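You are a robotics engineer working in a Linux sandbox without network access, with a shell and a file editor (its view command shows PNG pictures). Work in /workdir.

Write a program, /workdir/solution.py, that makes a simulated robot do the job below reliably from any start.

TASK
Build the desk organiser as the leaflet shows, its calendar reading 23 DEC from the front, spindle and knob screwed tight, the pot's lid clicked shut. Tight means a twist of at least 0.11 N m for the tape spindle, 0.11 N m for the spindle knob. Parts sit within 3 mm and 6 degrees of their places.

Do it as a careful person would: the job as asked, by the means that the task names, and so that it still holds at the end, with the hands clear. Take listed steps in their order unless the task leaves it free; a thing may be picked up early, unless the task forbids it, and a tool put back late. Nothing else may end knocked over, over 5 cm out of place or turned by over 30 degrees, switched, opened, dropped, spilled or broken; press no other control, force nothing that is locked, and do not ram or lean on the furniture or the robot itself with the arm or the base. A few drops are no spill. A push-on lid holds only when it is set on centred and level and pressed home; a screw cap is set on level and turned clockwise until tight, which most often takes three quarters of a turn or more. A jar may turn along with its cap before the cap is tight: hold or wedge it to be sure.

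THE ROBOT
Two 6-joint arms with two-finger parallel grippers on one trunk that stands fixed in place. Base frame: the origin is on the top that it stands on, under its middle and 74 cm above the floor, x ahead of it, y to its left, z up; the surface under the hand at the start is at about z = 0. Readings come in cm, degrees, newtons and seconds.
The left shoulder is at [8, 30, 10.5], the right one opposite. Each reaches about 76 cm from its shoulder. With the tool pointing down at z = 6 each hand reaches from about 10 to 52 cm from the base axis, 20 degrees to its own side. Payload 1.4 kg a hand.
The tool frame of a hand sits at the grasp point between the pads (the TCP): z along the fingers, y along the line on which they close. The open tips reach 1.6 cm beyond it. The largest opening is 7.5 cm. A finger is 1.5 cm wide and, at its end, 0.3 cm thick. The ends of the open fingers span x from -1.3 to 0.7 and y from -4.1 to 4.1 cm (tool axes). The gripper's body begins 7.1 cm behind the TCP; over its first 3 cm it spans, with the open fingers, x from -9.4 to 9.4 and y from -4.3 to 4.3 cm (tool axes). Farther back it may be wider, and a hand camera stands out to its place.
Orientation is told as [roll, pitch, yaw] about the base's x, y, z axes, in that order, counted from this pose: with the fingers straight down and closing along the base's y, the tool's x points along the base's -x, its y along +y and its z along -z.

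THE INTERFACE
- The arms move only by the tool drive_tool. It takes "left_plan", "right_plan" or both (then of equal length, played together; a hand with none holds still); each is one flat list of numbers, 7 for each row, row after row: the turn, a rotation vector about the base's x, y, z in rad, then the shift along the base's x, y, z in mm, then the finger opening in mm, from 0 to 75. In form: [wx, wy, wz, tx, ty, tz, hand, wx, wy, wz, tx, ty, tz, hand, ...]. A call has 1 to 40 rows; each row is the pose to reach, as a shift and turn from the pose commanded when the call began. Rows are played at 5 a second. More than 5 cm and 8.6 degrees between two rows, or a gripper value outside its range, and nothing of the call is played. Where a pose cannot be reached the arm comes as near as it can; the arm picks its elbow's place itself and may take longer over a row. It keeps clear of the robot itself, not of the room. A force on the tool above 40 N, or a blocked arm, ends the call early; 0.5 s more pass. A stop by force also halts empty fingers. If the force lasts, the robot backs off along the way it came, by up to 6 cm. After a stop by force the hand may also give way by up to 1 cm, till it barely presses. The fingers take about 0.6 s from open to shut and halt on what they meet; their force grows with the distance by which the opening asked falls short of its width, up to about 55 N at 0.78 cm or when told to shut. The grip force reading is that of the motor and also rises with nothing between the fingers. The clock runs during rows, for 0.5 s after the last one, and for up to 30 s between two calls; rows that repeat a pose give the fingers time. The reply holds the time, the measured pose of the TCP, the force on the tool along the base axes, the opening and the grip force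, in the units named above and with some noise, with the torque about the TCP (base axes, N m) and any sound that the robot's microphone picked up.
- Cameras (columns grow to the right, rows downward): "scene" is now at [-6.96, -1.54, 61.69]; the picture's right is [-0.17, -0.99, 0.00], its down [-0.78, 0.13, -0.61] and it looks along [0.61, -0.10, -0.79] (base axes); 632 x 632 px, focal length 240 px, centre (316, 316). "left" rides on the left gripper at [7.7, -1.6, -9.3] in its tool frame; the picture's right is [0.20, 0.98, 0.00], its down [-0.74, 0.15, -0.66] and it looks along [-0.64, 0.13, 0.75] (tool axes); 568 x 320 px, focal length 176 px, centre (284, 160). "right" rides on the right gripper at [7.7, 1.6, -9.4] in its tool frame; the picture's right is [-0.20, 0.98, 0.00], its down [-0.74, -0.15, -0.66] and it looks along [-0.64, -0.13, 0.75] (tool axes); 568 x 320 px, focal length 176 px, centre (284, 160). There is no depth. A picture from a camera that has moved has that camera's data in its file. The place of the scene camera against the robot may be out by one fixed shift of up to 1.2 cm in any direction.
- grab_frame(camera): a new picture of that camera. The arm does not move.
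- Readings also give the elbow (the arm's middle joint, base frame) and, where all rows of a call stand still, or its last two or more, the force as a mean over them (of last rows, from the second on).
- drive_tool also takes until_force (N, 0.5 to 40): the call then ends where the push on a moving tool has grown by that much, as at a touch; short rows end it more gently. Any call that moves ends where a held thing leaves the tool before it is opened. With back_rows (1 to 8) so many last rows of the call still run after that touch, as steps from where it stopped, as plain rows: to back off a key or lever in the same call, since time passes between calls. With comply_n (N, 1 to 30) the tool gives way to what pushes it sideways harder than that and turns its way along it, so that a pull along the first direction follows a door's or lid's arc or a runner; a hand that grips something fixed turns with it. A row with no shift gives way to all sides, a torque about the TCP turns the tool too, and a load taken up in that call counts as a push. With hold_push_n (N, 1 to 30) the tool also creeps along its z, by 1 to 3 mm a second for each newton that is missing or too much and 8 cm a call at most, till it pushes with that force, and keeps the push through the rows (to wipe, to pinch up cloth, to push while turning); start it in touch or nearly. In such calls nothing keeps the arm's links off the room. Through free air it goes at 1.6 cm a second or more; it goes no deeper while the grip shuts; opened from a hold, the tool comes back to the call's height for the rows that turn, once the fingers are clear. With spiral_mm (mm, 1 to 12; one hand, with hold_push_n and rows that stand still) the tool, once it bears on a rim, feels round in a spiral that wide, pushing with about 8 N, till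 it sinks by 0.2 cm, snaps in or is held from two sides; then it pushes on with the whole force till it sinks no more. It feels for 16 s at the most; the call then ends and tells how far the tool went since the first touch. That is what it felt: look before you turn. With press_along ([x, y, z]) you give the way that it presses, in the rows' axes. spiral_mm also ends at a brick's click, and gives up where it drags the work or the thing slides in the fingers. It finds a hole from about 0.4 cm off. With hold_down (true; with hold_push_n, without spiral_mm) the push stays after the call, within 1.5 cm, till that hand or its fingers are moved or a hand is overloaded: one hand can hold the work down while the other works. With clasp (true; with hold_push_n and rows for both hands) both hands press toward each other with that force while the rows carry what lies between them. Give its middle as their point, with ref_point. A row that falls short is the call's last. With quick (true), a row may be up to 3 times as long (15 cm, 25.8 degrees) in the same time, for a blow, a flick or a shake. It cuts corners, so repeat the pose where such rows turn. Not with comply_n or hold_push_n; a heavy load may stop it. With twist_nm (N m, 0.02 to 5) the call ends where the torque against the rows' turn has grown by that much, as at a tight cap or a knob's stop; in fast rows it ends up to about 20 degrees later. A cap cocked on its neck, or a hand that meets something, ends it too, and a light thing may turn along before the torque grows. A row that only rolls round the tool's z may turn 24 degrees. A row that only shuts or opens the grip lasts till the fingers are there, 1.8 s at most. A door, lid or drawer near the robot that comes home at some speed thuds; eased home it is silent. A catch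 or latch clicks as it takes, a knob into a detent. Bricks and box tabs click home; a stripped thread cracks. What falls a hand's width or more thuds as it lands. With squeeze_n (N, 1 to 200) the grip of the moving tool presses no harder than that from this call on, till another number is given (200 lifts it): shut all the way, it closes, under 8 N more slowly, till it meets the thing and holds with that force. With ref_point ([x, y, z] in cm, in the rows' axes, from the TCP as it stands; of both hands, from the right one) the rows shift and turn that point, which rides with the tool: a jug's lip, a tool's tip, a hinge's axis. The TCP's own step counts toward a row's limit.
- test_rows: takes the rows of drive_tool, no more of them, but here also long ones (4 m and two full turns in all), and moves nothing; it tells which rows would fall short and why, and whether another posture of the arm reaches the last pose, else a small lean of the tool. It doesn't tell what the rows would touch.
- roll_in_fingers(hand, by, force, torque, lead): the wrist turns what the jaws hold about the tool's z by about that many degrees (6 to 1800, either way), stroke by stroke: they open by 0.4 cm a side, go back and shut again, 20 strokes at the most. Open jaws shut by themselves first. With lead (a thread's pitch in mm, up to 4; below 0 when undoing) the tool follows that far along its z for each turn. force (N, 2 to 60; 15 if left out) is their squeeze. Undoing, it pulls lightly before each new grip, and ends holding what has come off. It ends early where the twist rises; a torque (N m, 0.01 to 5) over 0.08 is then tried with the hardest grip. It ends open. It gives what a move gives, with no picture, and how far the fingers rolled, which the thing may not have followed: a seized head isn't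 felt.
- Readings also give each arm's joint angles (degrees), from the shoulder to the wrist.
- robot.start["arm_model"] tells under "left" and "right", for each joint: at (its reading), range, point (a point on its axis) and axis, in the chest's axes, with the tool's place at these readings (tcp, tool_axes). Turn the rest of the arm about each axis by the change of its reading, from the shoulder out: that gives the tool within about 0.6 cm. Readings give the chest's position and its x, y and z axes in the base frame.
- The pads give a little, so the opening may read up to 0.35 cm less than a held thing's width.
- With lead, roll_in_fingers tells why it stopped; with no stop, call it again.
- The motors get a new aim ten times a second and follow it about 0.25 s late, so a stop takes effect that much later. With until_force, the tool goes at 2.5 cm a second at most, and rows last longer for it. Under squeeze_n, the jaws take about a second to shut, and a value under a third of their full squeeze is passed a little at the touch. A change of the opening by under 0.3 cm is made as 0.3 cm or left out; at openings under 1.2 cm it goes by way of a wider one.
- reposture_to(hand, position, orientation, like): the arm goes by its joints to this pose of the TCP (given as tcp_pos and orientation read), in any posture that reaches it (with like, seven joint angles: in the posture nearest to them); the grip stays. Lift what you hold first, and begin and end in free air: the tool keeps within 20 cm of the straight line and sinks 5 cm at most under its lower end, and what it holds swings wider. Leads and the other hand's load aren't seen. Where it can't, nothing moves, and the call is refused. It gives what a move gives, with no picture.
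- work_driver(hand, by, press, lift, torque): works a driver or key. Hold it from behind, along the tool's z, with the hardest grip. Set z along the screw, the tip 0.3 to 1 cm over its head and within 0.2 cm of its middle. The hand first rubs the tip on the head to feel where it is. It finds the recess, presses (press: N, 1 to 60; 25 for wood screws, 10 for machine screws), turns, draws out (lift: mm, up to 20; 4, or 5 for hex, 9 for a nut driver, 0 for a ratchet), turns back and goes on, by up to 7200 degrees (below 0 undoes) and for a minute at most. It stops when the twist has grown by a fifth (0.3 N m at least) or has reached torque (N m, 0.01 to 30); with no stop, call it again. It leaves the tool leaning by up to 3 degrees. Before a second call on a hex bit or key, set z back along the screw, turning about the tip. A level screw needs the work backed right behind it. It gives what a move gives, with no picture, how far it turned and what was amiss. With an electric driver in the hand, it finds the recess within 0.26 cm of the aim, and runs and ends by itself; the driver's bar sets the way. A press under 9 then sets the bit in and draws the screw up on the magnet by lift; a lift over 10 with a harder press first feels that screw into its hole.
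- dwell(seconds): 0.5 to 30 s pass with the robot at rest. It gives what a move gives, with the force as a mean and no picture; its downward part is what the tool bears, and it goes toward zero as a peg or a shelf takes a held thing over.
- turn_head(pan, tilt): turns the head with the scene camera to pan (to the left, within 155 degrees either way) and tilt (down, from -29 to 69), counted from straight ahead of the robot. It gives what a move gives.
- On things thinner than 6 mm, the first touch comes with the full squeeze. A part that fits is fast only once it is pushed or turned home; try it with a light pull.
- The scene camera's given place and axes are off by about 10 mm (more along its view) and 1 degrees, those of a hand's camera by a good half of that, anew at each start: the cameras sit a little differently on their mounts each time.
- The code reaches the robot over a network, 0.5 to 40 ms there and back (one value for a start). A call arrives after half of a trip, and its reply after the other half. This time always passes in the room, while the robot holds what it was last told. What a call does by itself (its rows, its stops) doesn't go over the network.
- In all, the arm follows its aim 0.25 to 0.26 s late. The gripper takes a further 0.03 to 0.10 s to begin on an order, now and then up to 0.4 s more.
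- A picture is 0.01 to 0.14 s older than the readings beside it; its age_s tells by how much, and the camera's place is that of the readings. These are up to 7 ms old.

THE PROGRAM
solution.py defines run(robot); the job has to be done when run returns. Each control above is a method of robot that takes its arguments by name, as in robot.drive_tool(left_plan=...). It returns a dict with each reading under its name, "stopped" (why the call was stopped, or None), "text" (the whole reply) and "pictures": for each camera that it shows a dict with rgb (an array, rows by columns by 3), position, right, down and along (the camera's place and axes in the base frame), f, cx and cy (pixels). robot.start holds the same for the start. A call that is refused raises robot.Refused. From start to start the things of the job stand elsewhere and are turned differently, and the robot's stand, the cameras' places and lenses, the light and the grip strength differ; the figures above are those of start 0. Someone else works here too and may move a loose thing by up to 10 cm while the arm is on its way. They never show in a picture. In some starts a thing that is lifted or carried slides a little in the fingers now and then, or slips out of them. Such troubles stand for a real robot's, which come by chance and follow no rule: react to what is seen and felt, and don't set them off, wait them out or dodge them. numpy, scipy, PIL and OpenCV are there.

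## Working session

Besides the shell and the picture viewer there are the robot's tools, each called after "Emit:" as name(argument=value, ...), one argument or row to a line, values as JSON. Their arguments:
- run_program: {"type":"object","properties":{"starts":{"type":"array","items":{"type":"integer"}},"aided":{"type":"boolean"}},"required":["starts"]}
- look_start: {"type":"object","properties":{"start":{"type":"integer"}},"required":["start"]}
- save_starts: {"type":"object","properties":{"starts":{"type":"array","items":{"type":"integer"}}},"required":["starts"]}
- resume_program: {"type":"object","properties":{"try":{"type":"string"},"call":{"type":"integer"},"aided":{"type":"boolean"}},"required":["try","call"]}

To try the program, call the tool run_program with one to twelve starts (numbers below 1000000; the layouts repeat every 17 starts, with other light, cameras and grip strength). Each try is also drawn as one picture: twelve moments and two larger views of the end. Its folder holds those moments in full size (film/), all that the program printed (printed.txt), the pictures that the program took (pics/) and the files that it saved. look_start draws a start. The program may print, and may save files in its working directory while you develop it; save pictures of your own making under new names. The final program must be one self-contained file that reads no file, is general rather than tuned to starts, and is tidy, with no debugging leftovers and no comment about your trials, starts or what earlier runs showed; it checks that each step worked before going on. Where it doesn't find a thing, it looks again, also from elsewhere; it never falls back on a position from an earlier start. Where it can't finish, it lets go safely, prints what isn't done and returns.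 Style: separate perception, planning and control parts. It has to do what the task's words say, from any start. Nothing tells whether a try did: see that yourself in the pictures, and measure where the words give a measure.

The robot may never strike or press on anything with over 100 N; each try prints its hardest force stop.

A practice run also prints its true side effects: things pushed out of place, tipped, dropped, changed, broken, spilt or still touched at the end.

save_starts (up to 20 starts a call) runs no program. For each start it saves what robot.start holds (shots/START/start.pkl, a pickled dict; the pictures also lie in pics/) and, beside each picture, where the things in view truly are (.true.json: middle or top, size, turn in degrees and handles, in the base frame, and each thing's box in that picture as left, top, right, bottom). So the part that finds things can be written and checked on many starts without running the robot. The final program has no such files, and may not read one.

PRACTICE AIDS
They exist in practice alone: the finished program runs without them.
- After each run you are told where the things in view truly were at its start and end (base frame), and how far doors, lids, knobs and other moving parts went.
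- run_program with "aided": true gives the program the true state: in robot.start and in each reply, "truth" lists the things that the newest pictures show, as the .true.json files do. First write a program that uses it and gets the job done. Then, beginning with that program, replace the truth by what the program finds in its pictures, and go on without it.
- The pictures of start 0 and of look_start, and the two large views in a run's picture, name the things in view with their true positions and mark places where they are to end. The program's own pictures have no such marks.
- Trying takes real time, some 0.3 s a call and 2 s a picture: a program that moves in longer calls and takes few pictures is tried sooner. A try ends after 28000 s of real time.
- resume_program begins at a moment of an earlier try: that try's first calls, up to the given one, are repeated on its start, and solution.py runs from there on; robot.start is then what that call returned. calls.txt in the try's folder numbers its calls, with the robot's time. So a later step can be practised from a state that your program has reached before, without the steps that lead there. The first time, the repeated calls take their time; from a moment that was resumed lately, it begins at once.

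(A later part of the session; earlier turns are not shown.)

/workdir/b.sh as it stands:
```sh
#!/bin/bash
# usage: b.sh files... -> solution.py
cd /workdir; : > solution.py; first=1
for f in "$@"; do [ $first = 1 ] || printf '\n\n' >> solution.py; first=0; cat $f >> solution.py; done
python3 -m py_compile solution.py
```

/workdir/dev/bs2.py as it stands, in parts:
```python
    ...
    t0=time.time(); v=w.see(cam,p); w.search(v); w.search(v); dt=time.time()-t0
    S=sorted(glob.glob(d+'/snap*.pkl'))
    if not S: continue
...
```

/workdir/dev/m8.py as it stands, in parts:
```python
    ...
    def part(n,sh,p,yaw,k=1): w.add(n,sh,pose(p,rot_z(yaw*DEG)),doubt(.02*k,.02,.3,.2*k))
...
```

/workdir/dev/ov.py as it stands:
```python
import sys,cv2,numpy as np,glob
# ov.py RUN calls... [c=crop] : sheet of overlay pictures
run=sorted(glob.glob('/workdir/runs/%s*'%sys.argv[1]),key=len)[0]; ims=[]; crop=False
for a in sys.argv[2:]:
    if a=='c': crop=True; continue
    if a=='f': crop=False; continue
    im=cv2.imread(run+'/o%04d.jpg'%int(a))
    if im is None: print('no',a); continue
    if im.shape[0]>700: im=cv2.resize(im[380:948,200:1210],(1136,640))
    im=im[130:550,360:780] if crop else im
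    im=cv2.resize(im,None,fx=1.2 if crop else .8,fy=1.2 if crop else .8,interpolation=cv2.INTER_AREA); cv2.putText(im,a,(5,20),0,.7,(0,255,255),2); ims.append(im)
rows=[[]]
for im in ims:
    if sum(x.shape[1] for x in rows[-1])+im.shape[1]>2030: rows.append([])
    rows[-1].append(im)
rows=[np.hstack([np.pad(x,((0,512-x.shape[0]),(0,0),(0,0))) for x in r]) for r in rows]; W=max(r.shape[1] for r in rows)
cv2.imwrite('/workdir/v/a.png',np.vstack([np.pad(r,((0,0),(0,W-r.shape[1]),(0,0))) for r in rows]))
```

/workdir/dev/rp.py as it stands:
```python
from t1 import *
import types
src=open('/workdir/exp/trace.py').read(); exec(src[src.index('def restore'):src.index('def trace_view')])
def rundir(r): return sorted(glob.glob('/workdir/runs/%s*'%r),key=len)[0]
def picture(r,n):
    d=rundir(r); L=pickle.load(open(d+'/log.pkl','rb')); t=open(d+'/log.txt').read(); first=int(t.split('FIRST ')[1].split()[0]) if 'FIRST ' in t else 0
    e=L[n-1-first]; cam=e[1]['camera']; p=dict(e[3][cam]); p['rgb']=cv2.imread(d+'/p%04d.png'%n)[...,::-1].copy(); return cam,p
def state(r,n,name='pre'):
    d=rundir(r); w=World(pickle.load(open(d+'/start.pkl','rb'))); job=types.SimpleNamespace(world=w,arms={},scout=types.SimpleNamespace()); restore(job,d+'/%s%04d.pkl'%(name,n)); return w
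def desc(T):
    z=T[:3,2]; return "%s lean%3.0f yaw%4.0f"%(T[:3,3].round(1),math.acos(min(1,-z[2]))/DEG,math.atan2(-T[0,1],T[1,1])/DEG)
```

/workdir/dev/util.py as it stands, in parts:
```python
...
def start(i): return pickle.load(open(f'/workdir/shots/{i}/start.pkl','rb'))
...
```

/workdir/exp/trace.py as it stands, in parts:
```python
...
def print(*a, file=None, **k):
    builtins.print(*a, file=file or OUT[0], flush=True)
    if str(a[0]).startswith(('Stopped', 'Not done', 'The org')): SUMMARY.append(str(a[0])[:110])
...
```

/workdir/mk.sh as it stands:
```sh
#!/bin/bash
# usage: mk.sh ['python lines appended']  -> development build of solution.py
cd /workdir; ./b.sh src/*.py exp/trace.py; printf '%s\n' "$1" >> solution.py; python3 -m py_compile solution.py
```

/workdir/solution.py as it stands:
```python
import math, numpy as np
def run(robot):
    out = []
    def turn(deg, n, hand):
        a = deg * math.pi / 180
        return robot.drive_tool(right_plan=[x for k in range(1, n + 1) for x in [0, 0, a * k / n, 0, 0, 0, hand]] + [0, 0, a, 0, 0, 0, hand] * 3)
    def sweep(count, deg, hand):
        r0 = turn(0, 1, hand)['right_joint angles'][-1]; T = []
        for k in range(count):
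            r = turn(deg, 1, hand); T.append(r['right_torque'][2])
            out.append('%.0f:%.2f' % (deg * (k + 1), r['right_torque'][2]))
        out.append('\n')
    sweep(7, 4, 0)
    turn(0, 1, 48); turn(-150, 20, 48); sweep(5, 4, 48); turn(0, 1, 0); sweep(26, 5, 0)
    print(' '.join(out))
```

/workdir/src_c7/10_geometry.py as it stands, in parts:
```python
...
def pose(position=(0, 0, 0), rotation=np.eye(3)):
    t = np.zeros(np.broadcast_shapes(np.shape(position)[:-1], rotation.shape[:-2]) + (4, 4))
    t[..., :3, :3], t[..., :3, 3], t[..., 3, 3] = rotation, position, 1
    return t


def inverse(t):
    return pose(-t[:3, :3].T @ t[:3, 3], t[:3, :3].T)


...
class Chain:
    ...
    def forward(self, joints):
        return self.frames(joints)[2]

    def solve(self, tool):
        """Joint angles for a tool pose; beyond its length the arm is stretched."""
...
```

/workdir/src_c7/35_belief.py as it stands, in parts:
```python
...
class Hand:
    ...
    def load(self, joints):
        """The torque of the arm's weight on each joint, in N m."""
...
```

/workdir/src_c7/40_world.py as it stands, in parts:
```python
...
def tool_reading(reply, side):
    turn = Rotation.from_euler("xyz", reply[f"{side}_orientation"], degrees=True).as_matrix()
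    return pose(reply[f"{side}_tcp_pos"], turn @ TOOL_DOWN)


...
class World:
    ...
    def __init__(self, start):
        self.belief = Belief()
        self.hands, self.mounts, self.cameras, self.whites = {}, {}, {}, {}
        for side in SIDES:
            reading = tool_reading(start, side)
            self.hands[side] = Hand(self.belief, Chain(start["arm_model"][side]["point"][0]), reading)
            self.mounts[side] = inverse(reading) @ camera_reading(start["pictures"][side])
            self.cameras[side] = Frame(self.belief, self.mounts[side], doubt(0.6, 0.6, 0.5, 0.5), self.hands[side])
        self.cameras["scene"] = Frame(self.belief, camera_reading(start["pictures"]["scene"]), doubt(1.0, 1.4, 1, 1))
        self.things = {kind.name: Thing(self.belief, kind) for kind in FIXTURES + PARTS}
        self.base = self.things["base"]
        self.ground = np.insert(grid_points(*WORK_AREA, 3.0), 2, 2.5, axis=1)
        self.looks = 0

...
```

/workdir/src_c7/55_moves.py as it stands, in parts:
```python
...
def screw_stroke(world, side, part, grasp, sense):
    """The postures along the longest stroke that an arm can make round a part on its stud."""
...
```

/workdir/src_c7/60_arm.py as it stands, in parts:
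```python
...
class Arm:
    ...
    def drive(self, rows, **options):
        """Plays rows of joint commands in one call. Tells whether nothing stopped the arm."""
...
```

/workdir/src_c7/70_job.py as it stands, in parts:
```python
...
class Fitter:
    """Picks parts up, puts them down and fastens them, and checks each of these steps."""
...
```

```bash
cd /workdir; cat > /tmp/x.txt <<'E'
CLOCK=2800; MAXSET=4; ONLY=["spindle","roll","knob"]
_rd = Fitter.run_down
def rd(self, arm, part, move):
    global PROOF_TWIST
    for tw in (0.19, 0.19, 0.25, 0.32) + ((0.42, 0.55) if part.name == "knob" else (0.19,)):
        PROOF_TWIST = tw
        _rd(self, arm, part, move)
        if part.name == "spindle" and tw == 0.19 and len([s for s in SUMMARY if s.startswith("sp")]) == 4: return
        path = screw_stroke(self.world, arm.side, part, inverse(part.pose) @ arm.hand.pose, 1); T = []; q0 = arm.hand.joints[5]
        for k in range(1, min(11, len(path))):
            arm.drive([path[k]] * 3); r = arm.robot.log[-1][2]; T.append((round(float((arm.hand.joints[5] - q0) / DEG)), r[arm.side + "_torque"][2], round(float((path[k][5] - arm.hand.joints[5]) / DEG), 1)))
        print("UNDO", part.name, tw, T); SUMMARY.append("%s %.2f:%.2f" % (part.name[:2], tw, -np.mean([t[1] for t in T[1:5]])))
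Fitter.run_down = rd
E
./mk.sh "$(cat /tmp/x.txt)"
```

```text
(no output)
```

Emit:
run_program(
  starts=[102,103,104,106],
)

```text
start 102: the program ran to its end; ended at 636 s after 272 calls; force stops 0; side effects: none; picture: runs/026_start102/film.png
truly, at the start (base frame, cm): organiser base middle [28.4, -18.3, 1.5], turned -89.0 degrees; letter divider middle [34.8, 32.1, 2.9], turned -94.0 degrees; letter divider middle [23.7, 33.0, 3.7], turned -94.0 degrees; letter divider middle [40.4, 31.7, 4.4], turned -94.0 degrees; letter divider middle [29.2, 32.5, 5.2], turned -94.0 degrees; pencil cup middle [39.3, -48.5, 5.3], turned 90.0 degrees; pencil cup middle [42.1, -60.5, 4.6], turned 132.0 degrees; pencil cup middle [39.3, -40.5, 3.8], turned 90.0 degrees; date cube middle [40.3, -12.2, 1.8], turned -155.0 degrees; date cube middle [30.5, 19.4, 3.4], turned -4.0 degrees; month bar middle [23.1, 20.0, 3.1], turned -94.0 degrees; clip pot middle [31.5, -39.2, 2.4], turned 90.0 degrees; tape roll middle [20.5, -54.0, 1.6], turned -178.0 degrees; tape roll middle [21.1, -43.1, 1.6], turned 99.0 degrees; tape roll middle [29.9, -65.0, 0.8], turned -1.0 degrees; clip pot lid middle [31.5, -45.4, 2.1], turned 90.0 degrees
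truly, at the end (base frame, cm): organiser base middle [27.8, -18.8, 1.5], turned -93.0 degrees; letter divider middle [34.8, 32.1, 2.9], turned -94.0 degrees; letter divider middle [23.7, 33.0, 3.7], turned -94.0 degrees; letter divider middle [40.4, 31.7, 4.4], turned -94.0 degrees; letter divider middle [29.2, 32.5, 5.2], turned -94.0 degrees; pencil cup middle [39.3, -48.5, 5.3], turned 90.0 degrees; pencil cup middle [42.1, -60.5, 4.6], turned 132.0 degrees; pencil cup middle [39.3, -40.5, 3.8], turned 90.0 degrees; date cube middle [40.3, -12.2, 1.8], turned -155.0 degrees; date cube middle [30.5, 19.4, 3.4], turned -4.0 degrees; month bar middle [23.1, 20.0, 3.1], turned -94.0 degrees; clip pot middle [31.5, -39.2, 2.4], turned 90.0 degrees; tape roll middle [23.4, -31.2, 2.8], turned -152.0 degrees; tape roll middle [23.3, -31.1, 4.3], turned 135.0 degrees; tape roll middle [23.4, -31.1, 5.8], turned 157.0 degrees; clip pot lid middle [31.5, -45.4, 2.1], turned 90.0 degrees
  return _methods._mean(a, axis=axis, dtype=dtype,
  ret = ret.dtype.type(ret / rcount)
calls 272 t 636 rubs 0; sp 0.19:0.14; sp 0.19:0.14; sp 0.25:nan; sp 0.32:nan; kn 0.19:0.17; kn 0.19:0.17; kn 0.25:0.19; kn 0.32:nan; kn 0.42:nan; kn 0.55:nan; The organiser is built.

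start 103: the program ran to its end; ended at 661 s after 287 calls; force stops 0; side effects: none; picture: runs/026_start103/film.png
truly, at the start (base frame, cm): organiser base middle [27.5, -17.0, 1.5], turned -90.0 degrees; letter divider middle [34.3, 32.0, 2.9], turned -90.0 degrees; letter divider middle [23.1, 32.0, 3.7], turned -90.0 degrees; letter divider middle [39.9, 32.0, 4.4], turned -90.0 degrees; letter divider middle [28.7, 32.0, 5.2], turned -90.0 degrees; pencil cup middle [49.7, -57.4, 2.4], turned 86.0 degrees; pencil cup middle [21.2, -59.7, 4.6], turned 95.0 degrees; pencil cup middle [39.3, -34.9, 3.6], turned -65.0 degrees; date cube middle [43.1, 8.7, 1.8], turned 159.0 degrees; date cube middle [31.0, 19.0, 3.4], turned 0.0 degrees; month bar middle [23.5, 19.0, 3.1], turned -90.0 degrees; clip pot middle [31.5, -39.2, 2.4], turned 90.0 degrees; tape roll middle [43.4, -64.8, 0.8], turned 67.0 degrees; tape roll middle [23.7, -40.5, 1.6], turned 90.0 degrees; tape roll middle [40.1, -48.4, 1.6], turned 90.0 degrees; clip pot lid middle [31.5, -45.4, 2.1], turned 90.0 degrees
truly, at the end (base frame, cm): organiser base middle [27.1, -18.1, 1.5], turned -92.0 degrees; letter divider middle [34.3, 32.0, 2.9], turned -90.0 degrees; letter divider middle [23.1, 32.0, 3.7], turned -90.0 degrees; letter divider middle [39.9, 32.0, 4.4], turned -90.0 degrees; letter divider middle [28.7, 32.0, 5.2], turned -90.0 degrees; pencil cup middle [49.7, -57.4, 2.4], turned 86.0 degrees; pencil cup middle [21.2, -59.7, 4.6], turned 95.0 degrees; pencil cup middle [39.3, -34.9, 3.6], turned -65.0 degrees; date cube middle [43.1, 8.7, 1.8], turned 159.0 degrees; date cube middle [31.0, 19.0, 3.4], turned 0.0 degrees; month bar middle [23.5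, 19.0, 3.1], turned -90.0 degrees; clip pot middle [31.5, -39.2, 2.4], turned 90.0 degrees; tape roll middle [23.1, -30.6, 2.8], turned 145.0 degrees; tape roll middle [23.2, -30.5, 4.3], turned 128.0 degrees; tape roll middle [23.1, -30.6, 5.8], turned -131.0 degrees; clip pot lid middle [31.5, -45.4, 2.1], turned 90.0 degrees
  return _methods._mean(a, axis=axis, dtype=dtype,
  ret = ret.dtype.type(ret / rcount)
calls 287 t 661 rubs 0; sp 0.19:0.15; sp 0.19:0.15; sp 0.25:0.23; sp 0.32:0.19; kn 0.19:0.19; kn 0.19:0.21; kn 0.25:nan; kn 0.32:nan; kn 0.42:nan; kn 0.55:0.03; The organiser is built.

start 104: the program ran to its end; ended at 661 s after 288 calls; force stops 0; side effects: none; picture: runs/026_start104/film.png
truly, at the start (base frame, cm): organiser base middle [29.1, -16.0, 1.5], turned -92.0 degrees; letter divider middle [34.3, 31.9, 2.9], turned -94.0 degrees; letter divider middle [23.1, 32.7, 3.7], turned -94.0 degrees; letter divider middle [39.9, 31.5, 4.4], turned -94.0 degrees; letter divider middle [28.7, 32.3, 5.2], turned -94.0 degrees; pencil cup middle [42.6, -48.9, 5.3], turned -136.0 degrees; pencil cup middle [25.1, -55.4, 4.6], turned -170.0 degrees; pencil cup middle [42.3, -37.3, 3.8], turned 160.0 degrees; date cube middle [48.6, 34.5, 1.8], turned 27.0 degrees; date cube middle [30.0, 19.2, 3.4], turned -4.0 degrees; month bar middle [22.5, 19.8, 3.1], turned -94.0 degrees; clip pot middle [31.5, -39.2, 2.4], turned 90.0 degrees; tape roll middle [22.3, -66.0, 0.8], turned -159.0 degrees; tape roll middle [23.7, -40.5, 1.6], turned 90.0 degrees; tape roll middle [23.7, -48.5, 1.6], turned 90.0 degrees; clip pot lid middle [31.5, -45.4, 2.1], turned 90.0 degrees
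truly, at the end (base frame, cm): organiser base middle [28.9, -16.7, 1.5], turned -92.0 degrees; letter divider middle [34.3, 31.9, 2.9], turned -94.0 degrees; letter divider middle [23.1, 32.7, 3.7], turned -94.0 degrees; letter divider middle [39.9, 31.5, 4.4], turned -94.0 degrees; letter divider middle [28.7, 32.3, 5.2], turned -94.0 degrees; pencil cup middle [42.6, -48.9, 5.3], turned -136.0 degrees; pencil cup middle [25.1, -55.4, 4.6], turned -170.0 degrees; pencil cup middle [42.3, -37.3, 3.8], turned 160.0 degrees; date cube middle [48.6, 34.5, 1.8], turned 27.0 degrees; date cube middle [30.0, 19.2, 3.4], turned -4.0 degrees; month bar middle [22.5, 19.8, 3.1], turned -94.0 degrees; clip pot middle [31.5, -39.2, 2.4], turned 90.0 degrees; tape roll middle [25.0, -29.1, 2.8], turned 20.0 degrees; tape roll middle [24.9, -29.2, 4.3], turned 150.0 degrees; tape roll middle [24.9, -29.2, 5.8], turned 69.0 degrees; clip pot lid middle [31.5, -45.4, 2.1], turned 90.0 degrees
  return _methods._mean(a, axis=axis, dtype=dtype,
  ret = ret.dtype.type(ret / rcount)
calls 288 t 661 rubs 0; sp 0.19:0.14; sp 0.19:0.14; sp 0.25:nan; sp 0.32:0.17; kn 0.19:0.17; kn 0.19:0.15; kn 0.25:nan; kn 0.32:0.21; kn 0.42:0.20; kn 0.55:0.17; The organiser is built.

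start 106: the program ran to its end; ended at 656 s after 273 calls; force stops 0; side effects: none; picture: runs/026_start106/film.png
truly, at the start (base frame, cm): organiser base middle [29.3, -18.0, 1.5], turned -88.0 degrees; letter divider middle [32.0, 33.2, 2.9], turned -85.0 degrees; letter divider middle [20.8, 32.3, 3.7], turned -85.0 degrees; letter divider middle [37.6, 33.7, 4.4], turned -85.0 degrees; letter divider middle [26.4, 32.8, 5.2], turned -85.0 degrees; pencil cup middle [22.2, -55.3, 5.3], turned -133.0 degrees; pencil cup middle [41.8, -48.2, 4.6], turned 97.0 degrees; pencil cup middle [40.5, -39.1, 3.8], turned 79.0 degrees; date cube middle [45.4, 14.3, 1.8], turned 82.0 degrees; date cube middle [29.7, 20.0, 3.4], turned 5.0 degrees; month bar middle [22.2, 19.4, 3.1], turned -85.0 degrees; clip pot middle [31.5, -39.2, 2.4], turned 90.0 degrees; tape roll middle [36.6, -65.7, 0.8], turned -26.0 degrees; tape roll middle [20.7, -45.0, 1.6], turned 103.0 degrees; tape roll middle [25.2, -65.2, 0.8], turned -152.0 degrees; clip pot lid middle [31.5, -45.4, 2.1], turned 90.0 degrees
truly, at the end (base frame, cm): organiser base middle [28.9, -19.2, 1.5], turned -89.0 degrees; letter divider middle [32.0, 33.2, 2.9], turned -85.0 degrees; letter divider middle [20.8, 32.3, 3.7], turned -85.0 degrees; letter divider middle [37.6, 33.7, 4.4], turned -85.0 degrees; letter divider middle [26.4, 32.8, 5.2], turned -85.0 degrees; pencil cup middle [22.2, -55.3, 5.3], turned -133.0 degrees; pencil cup middle [41.8, -48.2, 4.6], turned 97.0 degrees; pencil cup middle [40.5, -39.1, 3.8], turned 79.0 degrees; date cube middle [45.4, 14.3, 1.8], turned 82.0 degrees; date cube middle [29.7, 20.0, 3.4], turned 5.0 degrees; month bar middle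 [22.2, 19.4, 3.1], turned -85.0 degrees; clip pot middle [31.5, -39.2, 2.4], turned 90.0 degrees; tape roll middle [25.4, -31.8, 2.8], turned 125.0 degrees; tape roll middle [25.5, -31.9, 4.3], turned 102.0 degrees; tape roll middle [25.5, -31.7, 5.8], turned -21.0 degrees; clip pot lid middle [31.5, -45.4, 2.1], turned 90.0 degrees
  return _methods._mean(a, axis=axis, dtype=dtype,
  ret = ret.dtype.type(ret / rcount)
calls 273 t 655 rubs 0; sp 0.19:0.14; sp 0.19:0.14; sp 0.25:nan; sp 0.32:nan; kn 0.19:0.15; kn 0.19:0.10; kn 0.25:nan; kn 0.32:nan; kn 0.42:0.23; kn 0.55:0.16; The organiser is built.
```

```bash
cd /workdir; for s in 102 103 104 106; do grep -E "UNDO|crack" runs/026_start$s/log.txt | cut -c1-260; done; grep -E "turned|UNDO" runs/026_start104/log.txt | cut -c1-40 | tail -42 | tr '\n' ';'
```

```text
UNDO spindle 0.19 [(-2, -0.17, -1.8), (-7, -0.15, -1.4), (-11, -0.19, -1.2), (-15, -0.17, -0.9), (-20, -0.06, -0.7), (-24, -0.03, -0.4), (-28, -0.09, -0.5), (-33, -0.09, -0.6), (-37, -0.05, -0.5), (-41, -0.03, -0.5)]
UNDO spindle 0.19 [(-3, -0.2, -1.2), (-8, -0.23, -1.1), (-13, -0.16, -1.0), (-19, -0.11, -0.7), (-24, -0.07, -0.5), (-29, -0.06, 0.0), (-34, -0.06, -0.7), (-40, -0.05, 0.1)]
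UNDO spindle 0.25 [(-4, -0.18, -1.3)]
UNDO spindle 0.32 [(-4, -0.18, -1.2)]
UNDO knob 0.19 [(-3, -0.24, -1.3), (-7, -0.19, -1.1), (-11, -0.15, -1.5), (-16, -0.18, -1.1), (-20, -0.14, -1.2), (-24, -0.1, -1.0), (-29, -0.08, -0.3), (-34, -0.03, -0.2), (-38, -0.06, -0.6), (-43, -0.07, -0.2)]
UNDO knob 0.19 [(-4, -0.13, -0.6), (-9, -0.17, -0.7), (-14, -0.2, -1.0), (-20, -0.13, -0.9)]
UNDO knob 0.25 [(-4, -0.17, -0.9), (-9, -0.19, -2.0)]
UNDO knob 0.32 [(-4, -0.17, -1.1)]
UNDO knob 0.42 [(-4, -0.13, -1.8)]
UNDO knob 0.55 [(-4, -0.14, -1.9)]
UNDO spindle 0.19 [(-3, -0.25, -1.1), (-7, -0.16, -1.2), (-11, -0.2, -1.4), (-16, -0.14, -0.6), (-20, -0.09, -0.8), (-24, -0.05, -0.6), (-29, -0.01, -0.4), (-34, -0.04, 0.0), (-38, -0.05, -0.1), (-42, 0.01, -0.2)]
UNDO spindle 0.19 [(-3, -0.13, -1.3), (-8, -0.15, -1.7), (-14, -0.22, -1.0), (-19, -0.13, -1.0), (-24, -0.11, -0.4), (-30, -0.1, -0.4), (-35, -0.07, -0.4)]
UNDO spindle 0.25 [(-4, -0.19, -1.1), (-9, -0.23, -1.3)]
UNDO spindle 0.32 [(-4, -0.17, -0.8), (-10, -0.19, -0.9)]
UNDO knob 0.19 [(-3, -0.14, -1.4), (-8, -0.29, -1.5), (-13, -0.2, -1.1), (-17, -0.19, -1.3), (-22, -0.09, -1.1), (-27, -0.14, -0.6), (-32, -0.07, -0.4), (-37, -0.03, -0.5), (-42, -0.05, -0.5), (-48, -0.07, -0.5)]
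UNDO knob 0.19 [(-4, -0.26, -1.0), (-9, -0.19, -1.1), (-15, -0.28, -0.8), (-20, -0.17, -1.0)]
UNDO knob 0.25 [(-4, -0.18, -1.4)]
UNDO knob 0.32 [(-4, -0.09, -1.2)]
UNDO knob 0.42 [(-4, -0.15, -1.5)]
UNDO knob 0.55 [(-4, -0.05, -0.2), (-8, -0.04, -0.4), (-13, -0.03, -0.5), (-18, 0.0, -0.2), (-22, -0.03, 0.1), (-27, -0.03, -0.5), (-32, 0.0, -0.2), (-36, -0.03, -0.4), (-41, -0.04, -0.6), (-47, 0.01, -0.4)]
UNDO spindle 0.19 [(-3, -0.18, -1.4), (-7, -0.16, -1.2), (-12, -0.16, -0.9), (-16, -0.15, -0.8), (-21, -0.07, -0.5), (-25, -0.06, -0.2), (-30, -0.07, -0.1), (-34, -0.02, -0.1), (-38, -0.06, -0.4), (-43, -0.06, -0.2)]
UNDO spindle 0.19 [(-3, -0.17, -1.7), (-8, -0.22, -2.0), (-13, -0.17, -1.7), (-19, -0.11, -1.1), (-24, -0.08, -1.3), (-29, -0.12, -1.3), (-34, -0.06, -1.3)]
UNDO spindle 0.25 [(-5, -0.2, -0.8)]
UNDO spindle 0.32 [(-4, -0.22, -1.5), (-10, -0.17, -0.6)]
UNDO knob 0.19 [(-4, -0.19, -0.7), (-8, -0.19, -0.9), (-12, -0.2, -0.7), (-17, -0.15, -0.3), (-21, -0.15, -0.1), (-26, -0.09, -0.0), (-30, -0.09, 0.2), (-35, -0.05, 0.3), (-39, -0.04, 0.4), (-44, -0.1, 0.6)]
UNDO knob 0.19 [(-4, -0.2, -1.3), (-8, -0.13, -1.6), (-13, -0.15, -1.2), (-18, -0.19, -1.4), (-24, -0.13, -1.1), (-29, -0.07, -0.7), (-34, -0.05, -0.9)]
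UNDO knob 0.25 [(-4, -0.14, -1.3)]
UNDO knob 0.32 [(-4, -0.21, -1.0), (-9, -0.2, -1.1), (-15, -0.21, -0.7), (-21, -0.23, -0.3)]
UNDO knob 0.42 [(-4, -0.12, -1.2), (-9, -0.2, -1.0), (-14, -0.18, -1.3), (-20, -0.21, -0.8)]
UNDO knob 0.55 [(-4, -0.17, -1.3), (-8, -0.24, -1.6), (-13, -0.15, -1.8), (-19, -0.12, -1.7)]
UNDO spindle 0.19 [(-3, -0.19, -1.6), (-7, -0.17, -1.5), (-11, -0.18, -1.0), (-16, -0.12, -0.5), (-20, -0.1, -0.5), (-25, -0.07, -0.1), (-29, -0.06, -0.2), (-34, -0.06, 0.5), (-38, -0.06, 0.4), (-42, -0.06, 0.1)]
UNDO spindle 0.19 [(-3, -0.23, -1.3), (-9, -0.18, -0.9), (-14, -0.12, -1.1), (-19, -0.12, -0.8), (-25, -0.13, 0.0), (-30, -0.11, -0.0)]
UNDO spindle 0.25 [(-4, -0.21, -1.3)]
UNDO spindle 0.32 [(-5, -0.21, -0.8)]
UNDO knob 0.19 [(-3, -0.2, -1.7), (-8, -0.11, -1.3), (-12, -0.21, -1.4), (-17, -0.15, -1.0), (-21, -0.15, -1.0), (-26, -0.11, -0.4), (-31, -0.06, -0.1), (-36, -0.05, -0.0), (-41, -0.01, 0.1), (-46, -0.05, 0.1)]
UNDO knob 0.19 [(-4, -0.23, -1.2), (-10, -0.1, -0.6)]
UNDO knob 0.25 [(-4, -0.21, -1.3)]
UNDO knob 0.32 [(-4, -0.25, -1.7)]
UNDO knob 0.42 [(-4, -0.14, -1.8), (-9, -0.23, -1.6)]
UNDO knob 0.55 [(-3, -0.12, -1.3), (-8, -0.19, -1.5), (-13, -0.15, -1.5), (-18, -0.17, -1.2), (-23, -0.13, -1.2), (-29, -0.04, -0.5), (-34, -0.02, -0.5), (-40, -0.04, -0.2)]
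  turned 234.57 True 102.44;  turned 162.48 False 34.66;  turned 3.77 False -16.67;UNDO spindle 0.19 [(-3, -0.18, -1.4), (-;  turned 42.96 False -22.48;  turned 5.65 False -75.22;UNDO spindle 0.19 [(-3, -0.17, -1.7), (-;  turned 28.89 False -79.84;  turned 7.73 False -102.97;UNDO spindle 0.25 [(-5, -0.2, -0.8)];  turned 3.4 False -103.77;  turned 9.87 False -98.78;UNDO spindle 0.32 [(-4, -0.22, -1.5), (-;  turned 3.09 False -105.36;  turned 7.28 False -103.79;  turned 124.6 True 109.44;  turned 234.64 True 107.86;  turned 234.53 True 107.29;  turned 234.48 True 106.55;  turned 234.97 True 106.47;  turned 234.85 True 106.4;  turned 234.55 True 105.93;  turned 234.92 True 105.94;  turned 234.75 True 105.49;  turned 157.64 False 33.3;  turned 2.74 False -18.74;UNDO knob 0.19 [(-4, -0.19, -0.7), (-8, ;  turned 41.53 False -27.03;  turned 10.88 False -74.65;UNDO knob 0.19 [(-4, -0.2, -1.3), (-8, -;  turned 30.32 False -78.38;  turned 5.3 False -103.78;UNDO knob 0.25 [(-4, -0.14, -1.3)];  turned 5.29 False -102.25;  turned 16.69 False -90.13;UNDO knob 0.32 [(-4, -0.21, -1.0), (-9, ;  turned 8.99 False -101.19;  turned 17.93 False -88.69;UNDO knob 0.42 [(-4, -0.12, -1.2), (-9, ;  turned 11.6 False -96.54;  turned 20.3 False -86.32;UNDO knob 0.55 [(-4, -0.17, -1.3), (-8, ;
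```

```bash
cd /workdir; grep -n -B14 -A12 "SETBACK the arm fell" runs/023_start100/log.txt | cut -c1-420 | head -50
```

```text
508-  probe 0.47 [0.32 0.02 0.14]
509-  slid [0.17 0.   0.01]
510-  probe 0.3 [ 0.01  0.05 -0.01]
511-  look 456 right 
512-  held True True [ 0.04  0.03 -0.04  0.16 -0.83 -0.  ] [ 0.05  0.04 -0.01]
513-  down True [ 0.05  0.04 -0.02]
514-  look 458 right 
515-  released True [-0.    0.04 -0.  ] 0.31
516-MOVE call 458 cpu 43 orange cup right [ 41.7 -65.3   5.9] lean8 yaw70 -> [ 31.5 -20.6   7.3] lean7 yaw-80 seat
517-  look 460 right 
518-  pick orange cup seen True [-0.01 -0.04 -0.02] [0.06 0.1  0.  ]
519-  settle [-1.45  1.14 -0.24] [-3.96 -1.89 -0.78]
520-  settle [-0.98  0.79  0.45] [-2.27 -0.95 -0.45]
521-  settle [-0.36  0.4   0.23] [-1.49 -0.48 -0.11]
522:  SETBACK the arm fell short
523-MOVE call 463 cpu 43 orange cup right [ 41.5 -65.5   5.8] lean15 yaw-160 -> [ 31.5 -20.7   7.2] lean15 yaw-90 seat
524:  SETBACK the arm fell short
525-MOVE call 464 cpu 43 orange cup right [ 41.5 -65.5   5.8] lean15 yaw-160 -> [ 31.5 -20.7   7.2] lean15 yaw-90 seat
526-  look 466 right 
527-  pick orange cup seen True [-0.12  0.21 -0.01] [ 0.09 -0.01  0.  ]
528-  settle [ 2.84 -2.1   1.16] [8.98 2.8  1.64]
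529-  settle [ 0.02 -0.03  0.24] [-0.02  0.24  0.1 ]
530-  settle [ 0.1  -0.03  0.04] [-0.57  0.13 -0.09]
531-  gripped 4.7 4.8
532-  grasped None
533-  merits [0.5  0.43 0.38 0.33 0.2  0.27 0.25 0.23]
534-  look 472 right 
535-  held True True [ 0.25  0.09  0.29 -0.14 -0.15 -0.  ] [0.35 0.06 3.36]
536-  lead [1. 0. 0.]
```

```bash
cd /workdir; grep -n -B8 -A8 "SETBACK" runs/023_start98/log.txt | cut -c1-200 | head -50; grep -n -B5 -A8 "SETBACK some" runs/023_start58/log.txt runs/023_start93/log.txt | cut -c18-200
```

```text
510-  look 450 right 
511-  held False True [0. 0. 0. 0. 0. 0.] [-0.01  0.02  0.05]
512-  down True [-0.01  0.02  0.03]
513-  look 452 right 
514-  released True [-0.02 -0.02  0.03] 0.23
515-MOVE call 452 cpu 45 orange cup right [ 43.8 -64.5   5.8] lean27 yaw-60 -> [ 32.5 -22.9   7.2] lean30 yaw60 seat
516-  look 454 right 
517-  pick orange cup seen False [-0.01 -0.   -0.  ] [ 0. -0.  0.]
518:  SETBACK the orange cup was not made out
519-  view orange cup [ 43.94 -64.62   3.74] right
520-  look 457 right orange cup?
521-  view orange cup [ 43.93 -64.63   3.74] right
522-  look 459 right orange cup?
523-  view orange cup [ 43.95 -64.63   3.74] right
524-  look 461 right 
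525-MOVE call 461 cpu 46 orange cup right [ 43.7 -65.5   6.6] lean24 yaw-160 -> [ 32.7 -22.8   8.4] lean22 yaw-90 seat
526-  look 463 right 
527-  pick orange cup seen False [ 0.  0. -0.] [0.01 0.02 0.  ]
528:  SETBACK the orange cup was not made out
529-  view orange cup [ 43.9  -65.32   3.33] right
530-  look 466 right orange cup?
531-  view orange cup [ 43.89 -65.32   3.33] right
532-  look 468 right 
533-MOVE call 468 cpu 46 orange cup right [ 43.8 -64.8   5.8] lean23 yaw-20 -> [ 32.6 -22.8   7.2] lean22 yaw69 seat
534-  look 470 right 
535-  pick orange cup seen True [-0.01  0.01 -0.  ] [-0.29  0.24  0.02]
536-  settle [-0.09  0.11  0.27] [0.68 0.21 0.02]
log.txt-347-  look 330 left 
log.txt-348-  released True [ 0. -0.  0.] 0.04
log.txt-349-MOVE call 330 cpu 29 teal cube left [41.4 25.7  2.4] lean4 yaw69 -> [ 24.6 -12.5   4. ] lean15 yaw-96 seat
log.txt-350-  look 333 left 
log.txt-351-  pick teal cube seen True [ 0.65 -0.15  0.15] [ -1.3  -12.42 -10.79]
log.txt:352:  SETBACK something has moved
log.txt-353-MOVE call 333 cpu 29 teal cube left [41.9 26.3  2.4] lean7 yaw-32 -> [ 24.5 -12.7   4.1] lean7 yaw174 seat
log.txt-354-  look 335 left 
log.txt-355-  pick teal cube seen True [-0.1  -0.07  0.17] [-0.22 -0.15 -0.06]
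log.txt-356-  settle [-0.02 -0.06  0.07] [-0.13 -0.18  0.25]
log.txt-357-  settle [ 0.07  0.11 -0.16] [-0.15 -0.27 -0.11]
log.txt-358-  settle [ 0.08 -0.06  0.29] [ 0.14 -0.47 -0.1 ]
log.txt-359-  settle [ 0.04 -0.03  0.17] [ 0.13 -0.27 -0.01]
log.txt-360-  gripped 3.53 3.6

log.txt-468-  look 423 right orange cup:illegible
log.txt-469-  released True [0.01 0.03 0.04] 0.24
log.txt-470-MOVE call 423 cpu 38 teal cup right [ 40.4 -65.5   7.4] lean15 yaw70 -> [ 32.3 -15.8   8.7] lean15 yaw-74 seat
log.txt-471-  look 425 right 
log.txt-472-  pick teal cup seen True [-6.11 -1.18  0.02] [ 0.53  0.43 -0.  ]
log.txt:473:  SETBACK something has moved
log.txt-474-MOVE call 425 cpu 39 teal cup right [ 34.2 -66.9   7.4] lean8 yaw-170 -> [ 32.3 -15.7   8.7] lean7 yaw-74 seat
log.txt-475-  look 428 right 
log.txt-476-  pick teal cup seen True [-0.03 -0.   -0.02] [-0.12  0.02  0.  ]
log.txt-477-  settle [ 0.18 -0.02  0.09] [ 0.05 -0.16  0.02]
log.txt-478-  settle [0.03 0.03 0.04] [-0.04  0.32  0.25]
log.txt-479-  gripped 4.7 4.8
log.txt-480-  grasped None
log.txt-481-  merits [0.5  0.43 0.37 0.3  0.3  0.27 0.25 0.23]
```

```bash
cd /workdir; python3 - <<'E'
import pickle,numpy as np
L=pickle.load(open('/workdir/runs/023_start100/log.pkl','rb'))
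for n in range(458,472):
    e=L[n-1]
    if e[0]=='drive_tool':
        r=e[2]; extra=[l for l in r['text'].split('\n') if l.strip() and not l.startswith(('clock','left','right','chest','head pan','stops so far'))]
        print(n,len(e[1]['right_plan'])//7,r['right_tcp_pos'],r['right_orientation'],r['right_joint angles'],r['right_wrist_force'],extra)
E
python3 dev/ov.py 023_start98 c 454 457 459 463 466 470
```

```text
459 29 [43.13, -68.73, 11.61] [-9.9, 13.0, 67.0] [-38.8, 49.7, 0.0, 39.8, 77.2, 99.6, -108.0] [-6.3, 4.4, -3.6] []
461 5 [42.56, -68.53, 10.82] [-8.1, 12.3, 67.3] [-39.1, 49.8, 0.0, 40.9, 77.9, 99.4, -108.2] [4.9, -2.8, -1.4] []
462 4 [41.94, -68.16, 10.97] [-7.2, 11.9, 67.7] [-39.3, 48.6, 0.0, 42.5, 78.4, 99.2, -108.6] [-7.2, 4.5, -6.7] []
463 4 [41.43, -67.64, 10.95] [-6.1, 11.6, 68.1] [-39.2, 47.4, 0.0, 44.4, 78.8, 99.1, -108.7] [-1.7, 0.9, -3.5] []
464 21 [42.45, -68.99, 16.64] [-15.2, 14.0, 66.2] [-39.8, 44.5, 0.0, 38.7, 78.1, 98.8, -109.3] [-3.8, 1.5, -5.6] []
465 39 [38.04, -66.09, 9.94] [15.9, 11.9, -158.6] [-56.0, 27.7, 0.0, 81.1, 53.0, 82.3, 105.4] [1.0, 0.7, 1.3] []
467 13 [40.9, -68.01, 10.45] [6.7, 14.6, -159.3] [-56.1, 45.9, 0.0, 49.3, 74.7, 77.4, 105.1] [-7.6, 11.3, -3.9] []
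468 7 [40.78, -68.08, 6.45] [6.1, 14.7, -159.5] [-56.3, 45.7, 0.0, 58.8, 66.0, 77.2, 105.0] [2.4, -2.4, 1.6] []
469 1 [40.83, -68.04, 6.71] [6.3, 15.0, -159.4] [-56.3, 45.3, 0.0, 59.1, 65.8, 77.0, 105.1] [4.3, -8.7, 1.8] []
470 6 [40.8, -68.08, 9.23] [6.5, 15.0, -159.5] [-56.4, 45.4, 0.0, 53.1, 71.5, 77.0, 105.1] [-6.3, 9.4, -3.7] []
471 29 [32.24, -22.39, 10.62] [5.6, 21.7, -88.4] [-6.0, -4.5, 0.0, 119.9, 61.6, 67.8, 84.1] [1.3, -1.6, 0.1] []
```

View /workdir/v/a.png

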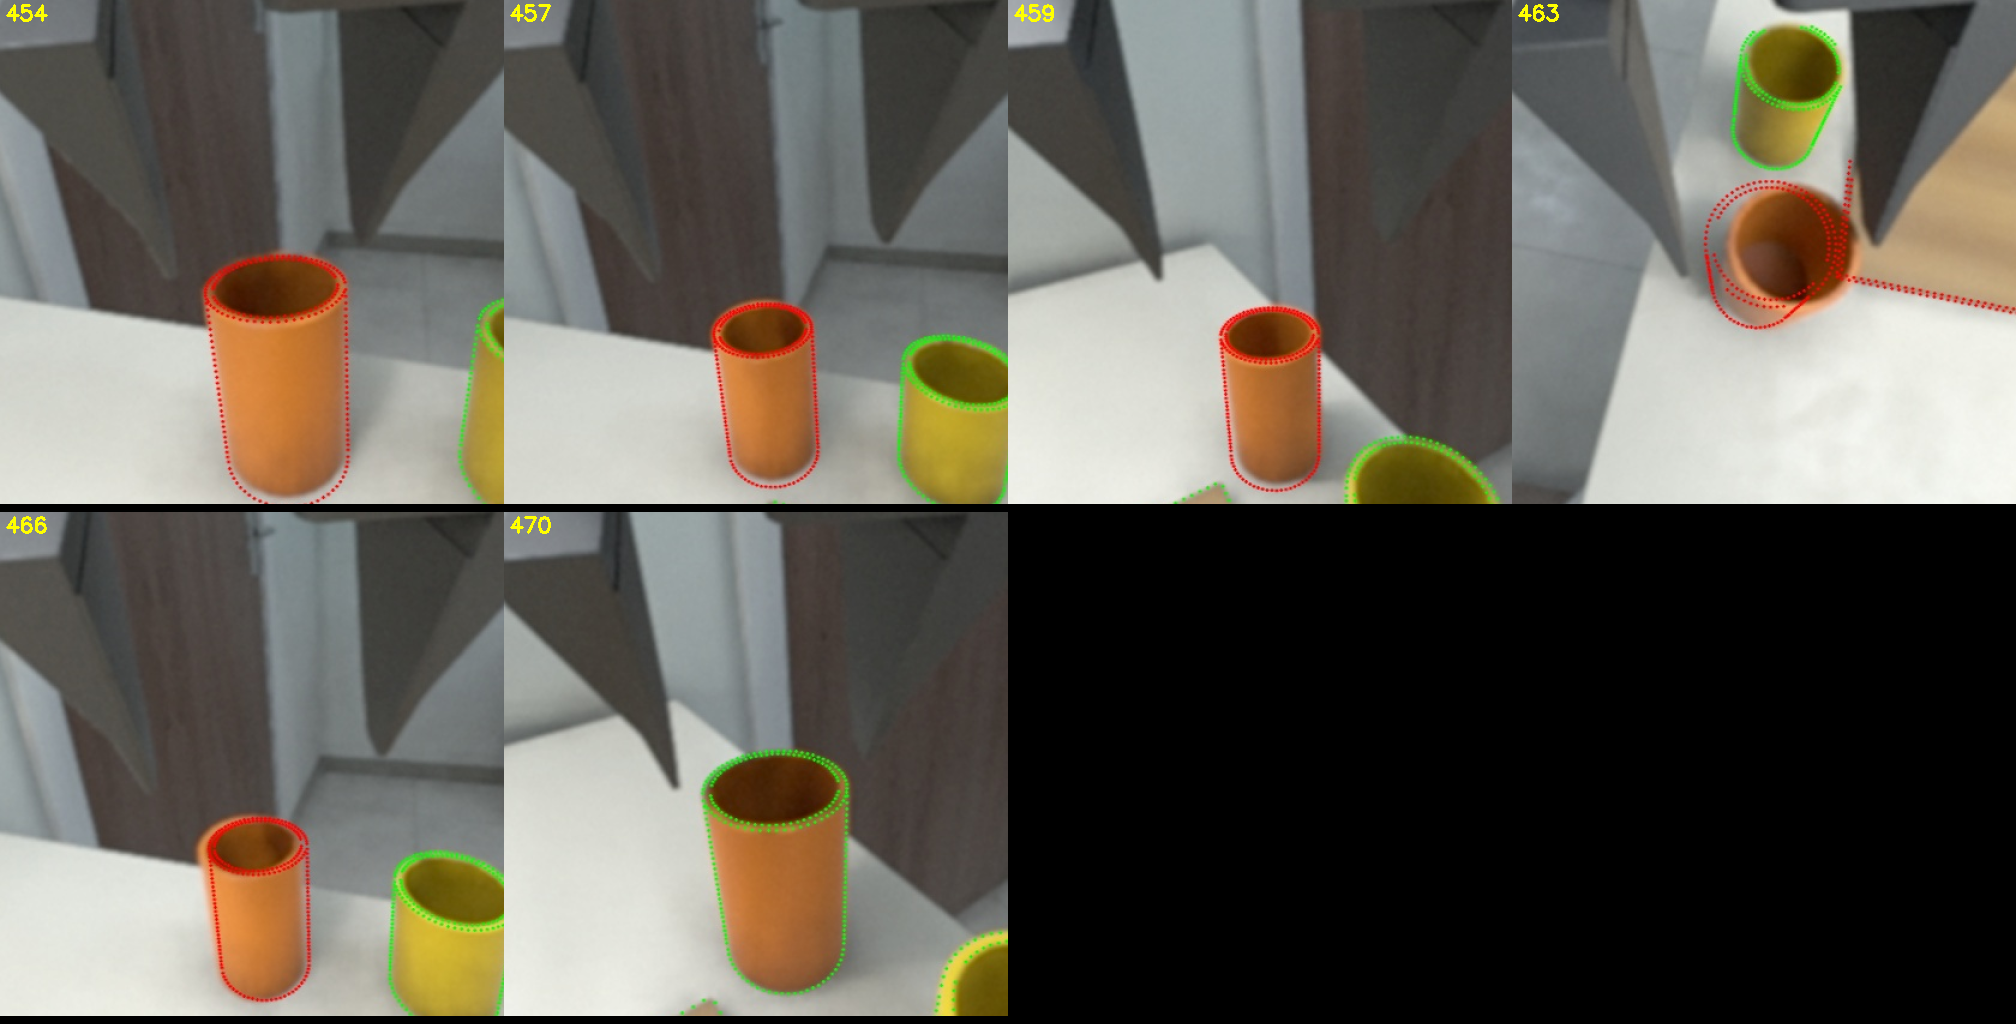

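```bash
cd /workdir/dev; cat > g1.py <<'E'
from rp import *
np.set_printoptions(precision=2,suppress=True,linewidth=200)
L=pickle.load(open('/workdir/runs/023_start100/log.pkl','rb')); w=state('023_start100',460); h=w.hands['right']; ch=h.chain
print('offsets',h.errors[:6]/DEG, ch.low/DEG, ch.high/DEG)
S=pickle.load(open('/workdir/runs/023_start100/snap0458.pkl','rb')); cmd=ch.forward(S['arms']['right'][0])
for n in range(459,470):
    e=L[n-1]
    if e[0]!='drive_tool': continue
    r=e[2]; rows=np.reshape(e[1]['right_plan'],(-1,7)); T=[pose(cmd[:3,3]+x[3:6]/10,rot(x[:3])@cmd[:3,:3]) for x in rows]; Q=ch.solve(np.array(T))/DEG
    print(n,'cmd end',Q[-1],'min elbow',Q[:,2].min().round(1),'read',ch.solve(tool_reading(r,'right'))/DEG,[l for l in r['text'].split('\n') if 'reach' in l or 'short' in l])
    cmd=T[-1] if 'out of reach' not in r['text'] else tool_reading(r,'right')
    if n in (459,464): print(Q[::3])
E
OMP_NUM_THREADS=1 python3 g1.py
```

```text
offsets [-0.1   0.1   0.63  5.68 -1.62 -0.98] [-120.  -60.   32.  -87.  -70. -117.] [120.  100.  160.   87.5  70.  117. ]
459 cmd end [ -38.82   49.14   41.46   81.07    9.46 -108.08] min elbow 34.6 read [ -38.83   49.76   39.67   77.33    9.57 -108.07] []
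[[  23.08   -0.12  100.84   71.8     0.7    93.56]
 [  21.36    1.76   95.54   75.27    1.21   87.96]
 [  12.11    8.69   86.38   75.97    2.4    58.56]
 [   2.78   15.69   77.12   76.68    3.6    28.86]
 [  -6.54   22.67   67.88   77.38    4.8    -0.77]
 [ -15.75   29.58   58.74   78.08    5.98  -30.08]
 [ -24.8    36.36   49.78   78.76    7.14  -58.85]
 [ -33.96   43.23   40.69   79.46    8.32  -88.01]
 [ -40.32   48.7    36.9    80.39    9.3  -109.51]
 [ -38.82   49.14   41.46   81.07    9.46 -108.08]]
461 cmd end [ -39.38   48.74   42.47   84.91    9.01 -108.71] min elbow 41.8 read [ -39.12   49.92   40.69   78.      9.35 -108.23] []
462 cmd end [ -39.39   48.14   42.48   87.95    8.92 -108.87] min elbow 42.4 read [ -39.3    48.51   42.64   78.36    9.15 -108.6 ] []
463 cmd end [ -38.84   48.91   40.56   90.72    9.28 -108.31] min elbow 40.6 read [ -39.21   47.28   44.66   78.67    9.16 -108.69] ['right hand out of reach, approached as far as the arm can: row 2 (row 2: joint 4 at its end (1 is at the shoulder); short by 0.5 cm and 1.0 degrees)']
464 cmd end [-49.74  42.75  36.22  79.92  -1.02  -1.23] min elbow 33.8 read [ -39.79   44.65   38.48   78.2     8.76 -109.31] ['right hand out of reach, approached as far as the arm can: row 4 (row 4: joint 4 at its end (1 is at the shoulder); short by 1.2 cm and 1.0 degrees)']
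[[ -39.54   46.87   43.33   78.97    9.15 -108.96]
 [ -39.93   45.72   35.58   79.87    8.87 -109.36]
 [ -41.93   44.82   34.82   79.92    7.28  -90.81]
 [ -43.97   43.96   34.51   79.92    5.64  -72.  ]
 [ -46.02   43.09   34.21   79.92    4.    -53.16]
 [ -48.07   42.22   33.9    79.92    2.35  -34.28]
 [ -49.24   42.59   35.23   79.92    0.39  -14.58]]
465 cmd end [-56.33  47.11  47.28  75.7  -12.95 105.  ] min elbow 34.0 read [-56.06  27.73  80.92  53.09  -7.71 105.45] []
467 cmd end [-56.39  65.99  13.77  98.59 -17.78 104.13] min elbow 13.8 read [-56.09  45.93  49.26  74.73 -12.54 105.18] []
468 cmd end [-56.45  69.45  13.77  94.66 -17.97 104.1 ] min elbow 13.8 read [-56.32  45.68  58.78  66.04 -12.79 105.03] []
469 cmd end [-56.45  69.45  13.77  94.66 -17.97 104.1 ] min elbow 13.8 read [-56.33  45.37  58.85  66.02 -13.05 105.02] []
```

```bash
cd /workdir/dev; cat > g2.py <<'E'
from rp import *
np.set_printoptions(precision=2,suppress=True,linewidth=200)
st=pickle.load(open('/workdir/runs/023_start100/start.pkl','rb')); print({k:v for k,v in st['arm_model']['right'].items() if k in('range','at')})
st=pickle.load(open('/workdir/runs/023_start99/start.pkl','rb')); print({k:v for k,v in st['arm_model']['right'].items() if k in('range','at')})
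for d in sorted(glob.glob('/workdir/runs/02[03]_start*')):
    run=d.split('/')[-1]; L=pickle.load(open(d+'/log.pkl','rb')); N=int(sorted(glob.glob(d+'/snap*.pkl'))[-1][-8:-4]); w=state(run,N,'snap'); out=run
    for s in SIDES:
        Q=np.array([e[2][s+'_joint angles'] for e in L if e[0]=='drive_tool']); h=w.hands[s]
        out+='  %s off%5.1f sag%4.1f max %s'%(s[0],h.errors[3]/DEG,h.errors[9]/DEG,np.sort(Q[:,4])[-3:])
    print(out,[ (n,l[l.index('joint'):][:20]) for n,e in enumerate(L,1) for l in e[2]['text'].split('\n') if 'at its end' in l])
E
OMP_NUM_THREADS=1 python3 g2.py
```

```text
{'at': [-55.54, 2.0, 0.0, 101.71, 75.78, 90.74, -56.11], 'range': [[-148.0, 173.0], [-88.0, 118.0], [0.0, 0.0], [2.0, 175.0], [-88.0, 88.0], [2.0, 178.0], [-118.0, 118.0]]}
{'at': [-62.19, 21.24, 0.0, 81.24, 76.79, 90.39, -62.03], 'range': [[-148.0, 173.0], [-88.0, 118.0], [0.0, 0.0], [2.0, 175.0], [-88.0, 88.0], [2.0, 178.0], [-118.0, 118.0]]}
020_start34  l off  2.6 sag 0.4 max [79.1 80.6 87. ]  r off  2.1 sag 0.7 max [82.8 83.  83.5] []
020_start37  l off  2.4 sag 0.5 max [84.9 86.4 87.4]  r off  1.7 sag 0.6 max [83.1 85.2 85.2] []
020_start38  l off -3.2 sag 0.4 max [81.6 84.1 86.1]  r off  5.0 sag 0.6 max [81.4 81.4 82.6] []
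020_start39  l off -2.4 sag 0.5 max [85.6 85.6 86.7]  r off  2.3 sag 0.6 max [79.3 81.7 81.7] []
020_start40  l off  2.0 sag 0.5 max [78.3 79.5 80.8]  r off  2.8 sag 1.0 max [79.2 81.6 82.2] []
020_start43  l off -1.1 sag 0.7 max [80.9 81.  86.5]  r off  2.1 sag 0.6 max [81.5 82.6 85.2] []
020_start44  l off  0.0 sag 0.5 max [86.9 87.9 88.2]  r off -2.0 sag 0.6 max [82.2 82.8 85. ] []
020_start48  l off  5.2 sag 0.5 max [83.2 83.4 84.3]  r off  3.0 sag 0.5 max [83.6 83.6 85.9] [(407, 'joint 4 at its end ('), (408, 'joint 4 at its end ('), (409, 'joint 4 at its end (')]
020_start52  l off -1.5 sag 0.3 max [84.3 86.6 87.2]  r off -3.4 sag 0.6 max [84.  85.5 86.2] []
020_start54  l off  2.4 sag 0.6 max [86.5 87.  87.3]  r off  1.8 sag 0.5 max [82.8 83.  85. ] []
020_start58  l off -0.8 sag-0.2 max [84.5 84.8 86.4]  r off  0.1 sag 0.4 max [82.  82.2 86. ] []
020_start69  l off -1.4 sag 0.3 max [80.6 82.3 83.8]  r off -3.6 sag 0.6 max [84.  85.3 86. ] []
023_start100  l off  2.1 sag 0.4 max [82.7 83.1 83.6]  r off  5.7 sag 0.7 max [78.4 78.8 79. ] [(463, 'joint 4 at its end ('), (464, 'joint 4 at its end (')]
023_start101  l off -2.3 sag 0.3 max [81.1 85.  86. ]  r off  2.2 sag 0.6 max [83.  83.9 84.3] []
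023_start37  l off  2.3 sag 0.6 max [83.4 83.4 83.8]  r off  1.9 sag 0.6 max [83.1 83.5 85.4] []
023_start39  l off -2.8 sag 0.5 max [84.6 86.2 87.1]  r off  2.2 sag 0.6 max [80.  81.7 81.7] []
023_start44  l off  0.5 sag 0.6 max [81.3 82.1 85.5]  r off -2.0 sag 0.7 max [83.1 83.1 85. ] []
023_start58  l off -0.8 sag 0.6 max [84.2 85.3 85.8]  r off -0.1 sag 0.6 max [81.9 83.3 85.4] []
023_start87  l off  2.2 sag 0.5 max [79.3 81.4 82.8]  r off -1.9 sag 0.5 max [83.7 86.  86.7] []
023_start93  l off -1.7 sag 0.2 max [85.6 85.9 87.9]  r off -2.2 sag 0.6 max [84.8 85.5 85.6] []
023_start96  l off  0.2 sag 0.6 max [82.5 83.  85.4]  r off -3.9 sag 0.7 max [84.5 86.2 86.7] []
023_start97  l off  2.4 sag 0.4 max [79.2 80.9 84. ]  r off -0.5 sag 0.6 max [83.  84.6 85.9] []
023_start98  l off -1.0 sag 0.5 max [84.2 85.2 85.9]  r off -1.7 sag 0.6 max [84.8 85.1 86.4] []
023_start99  l off  5.3 sag 0.5 max [80.3 80.7 81. ]  r off  3.0 sag 0.8 max [82.7 83.8 84.1] []
```

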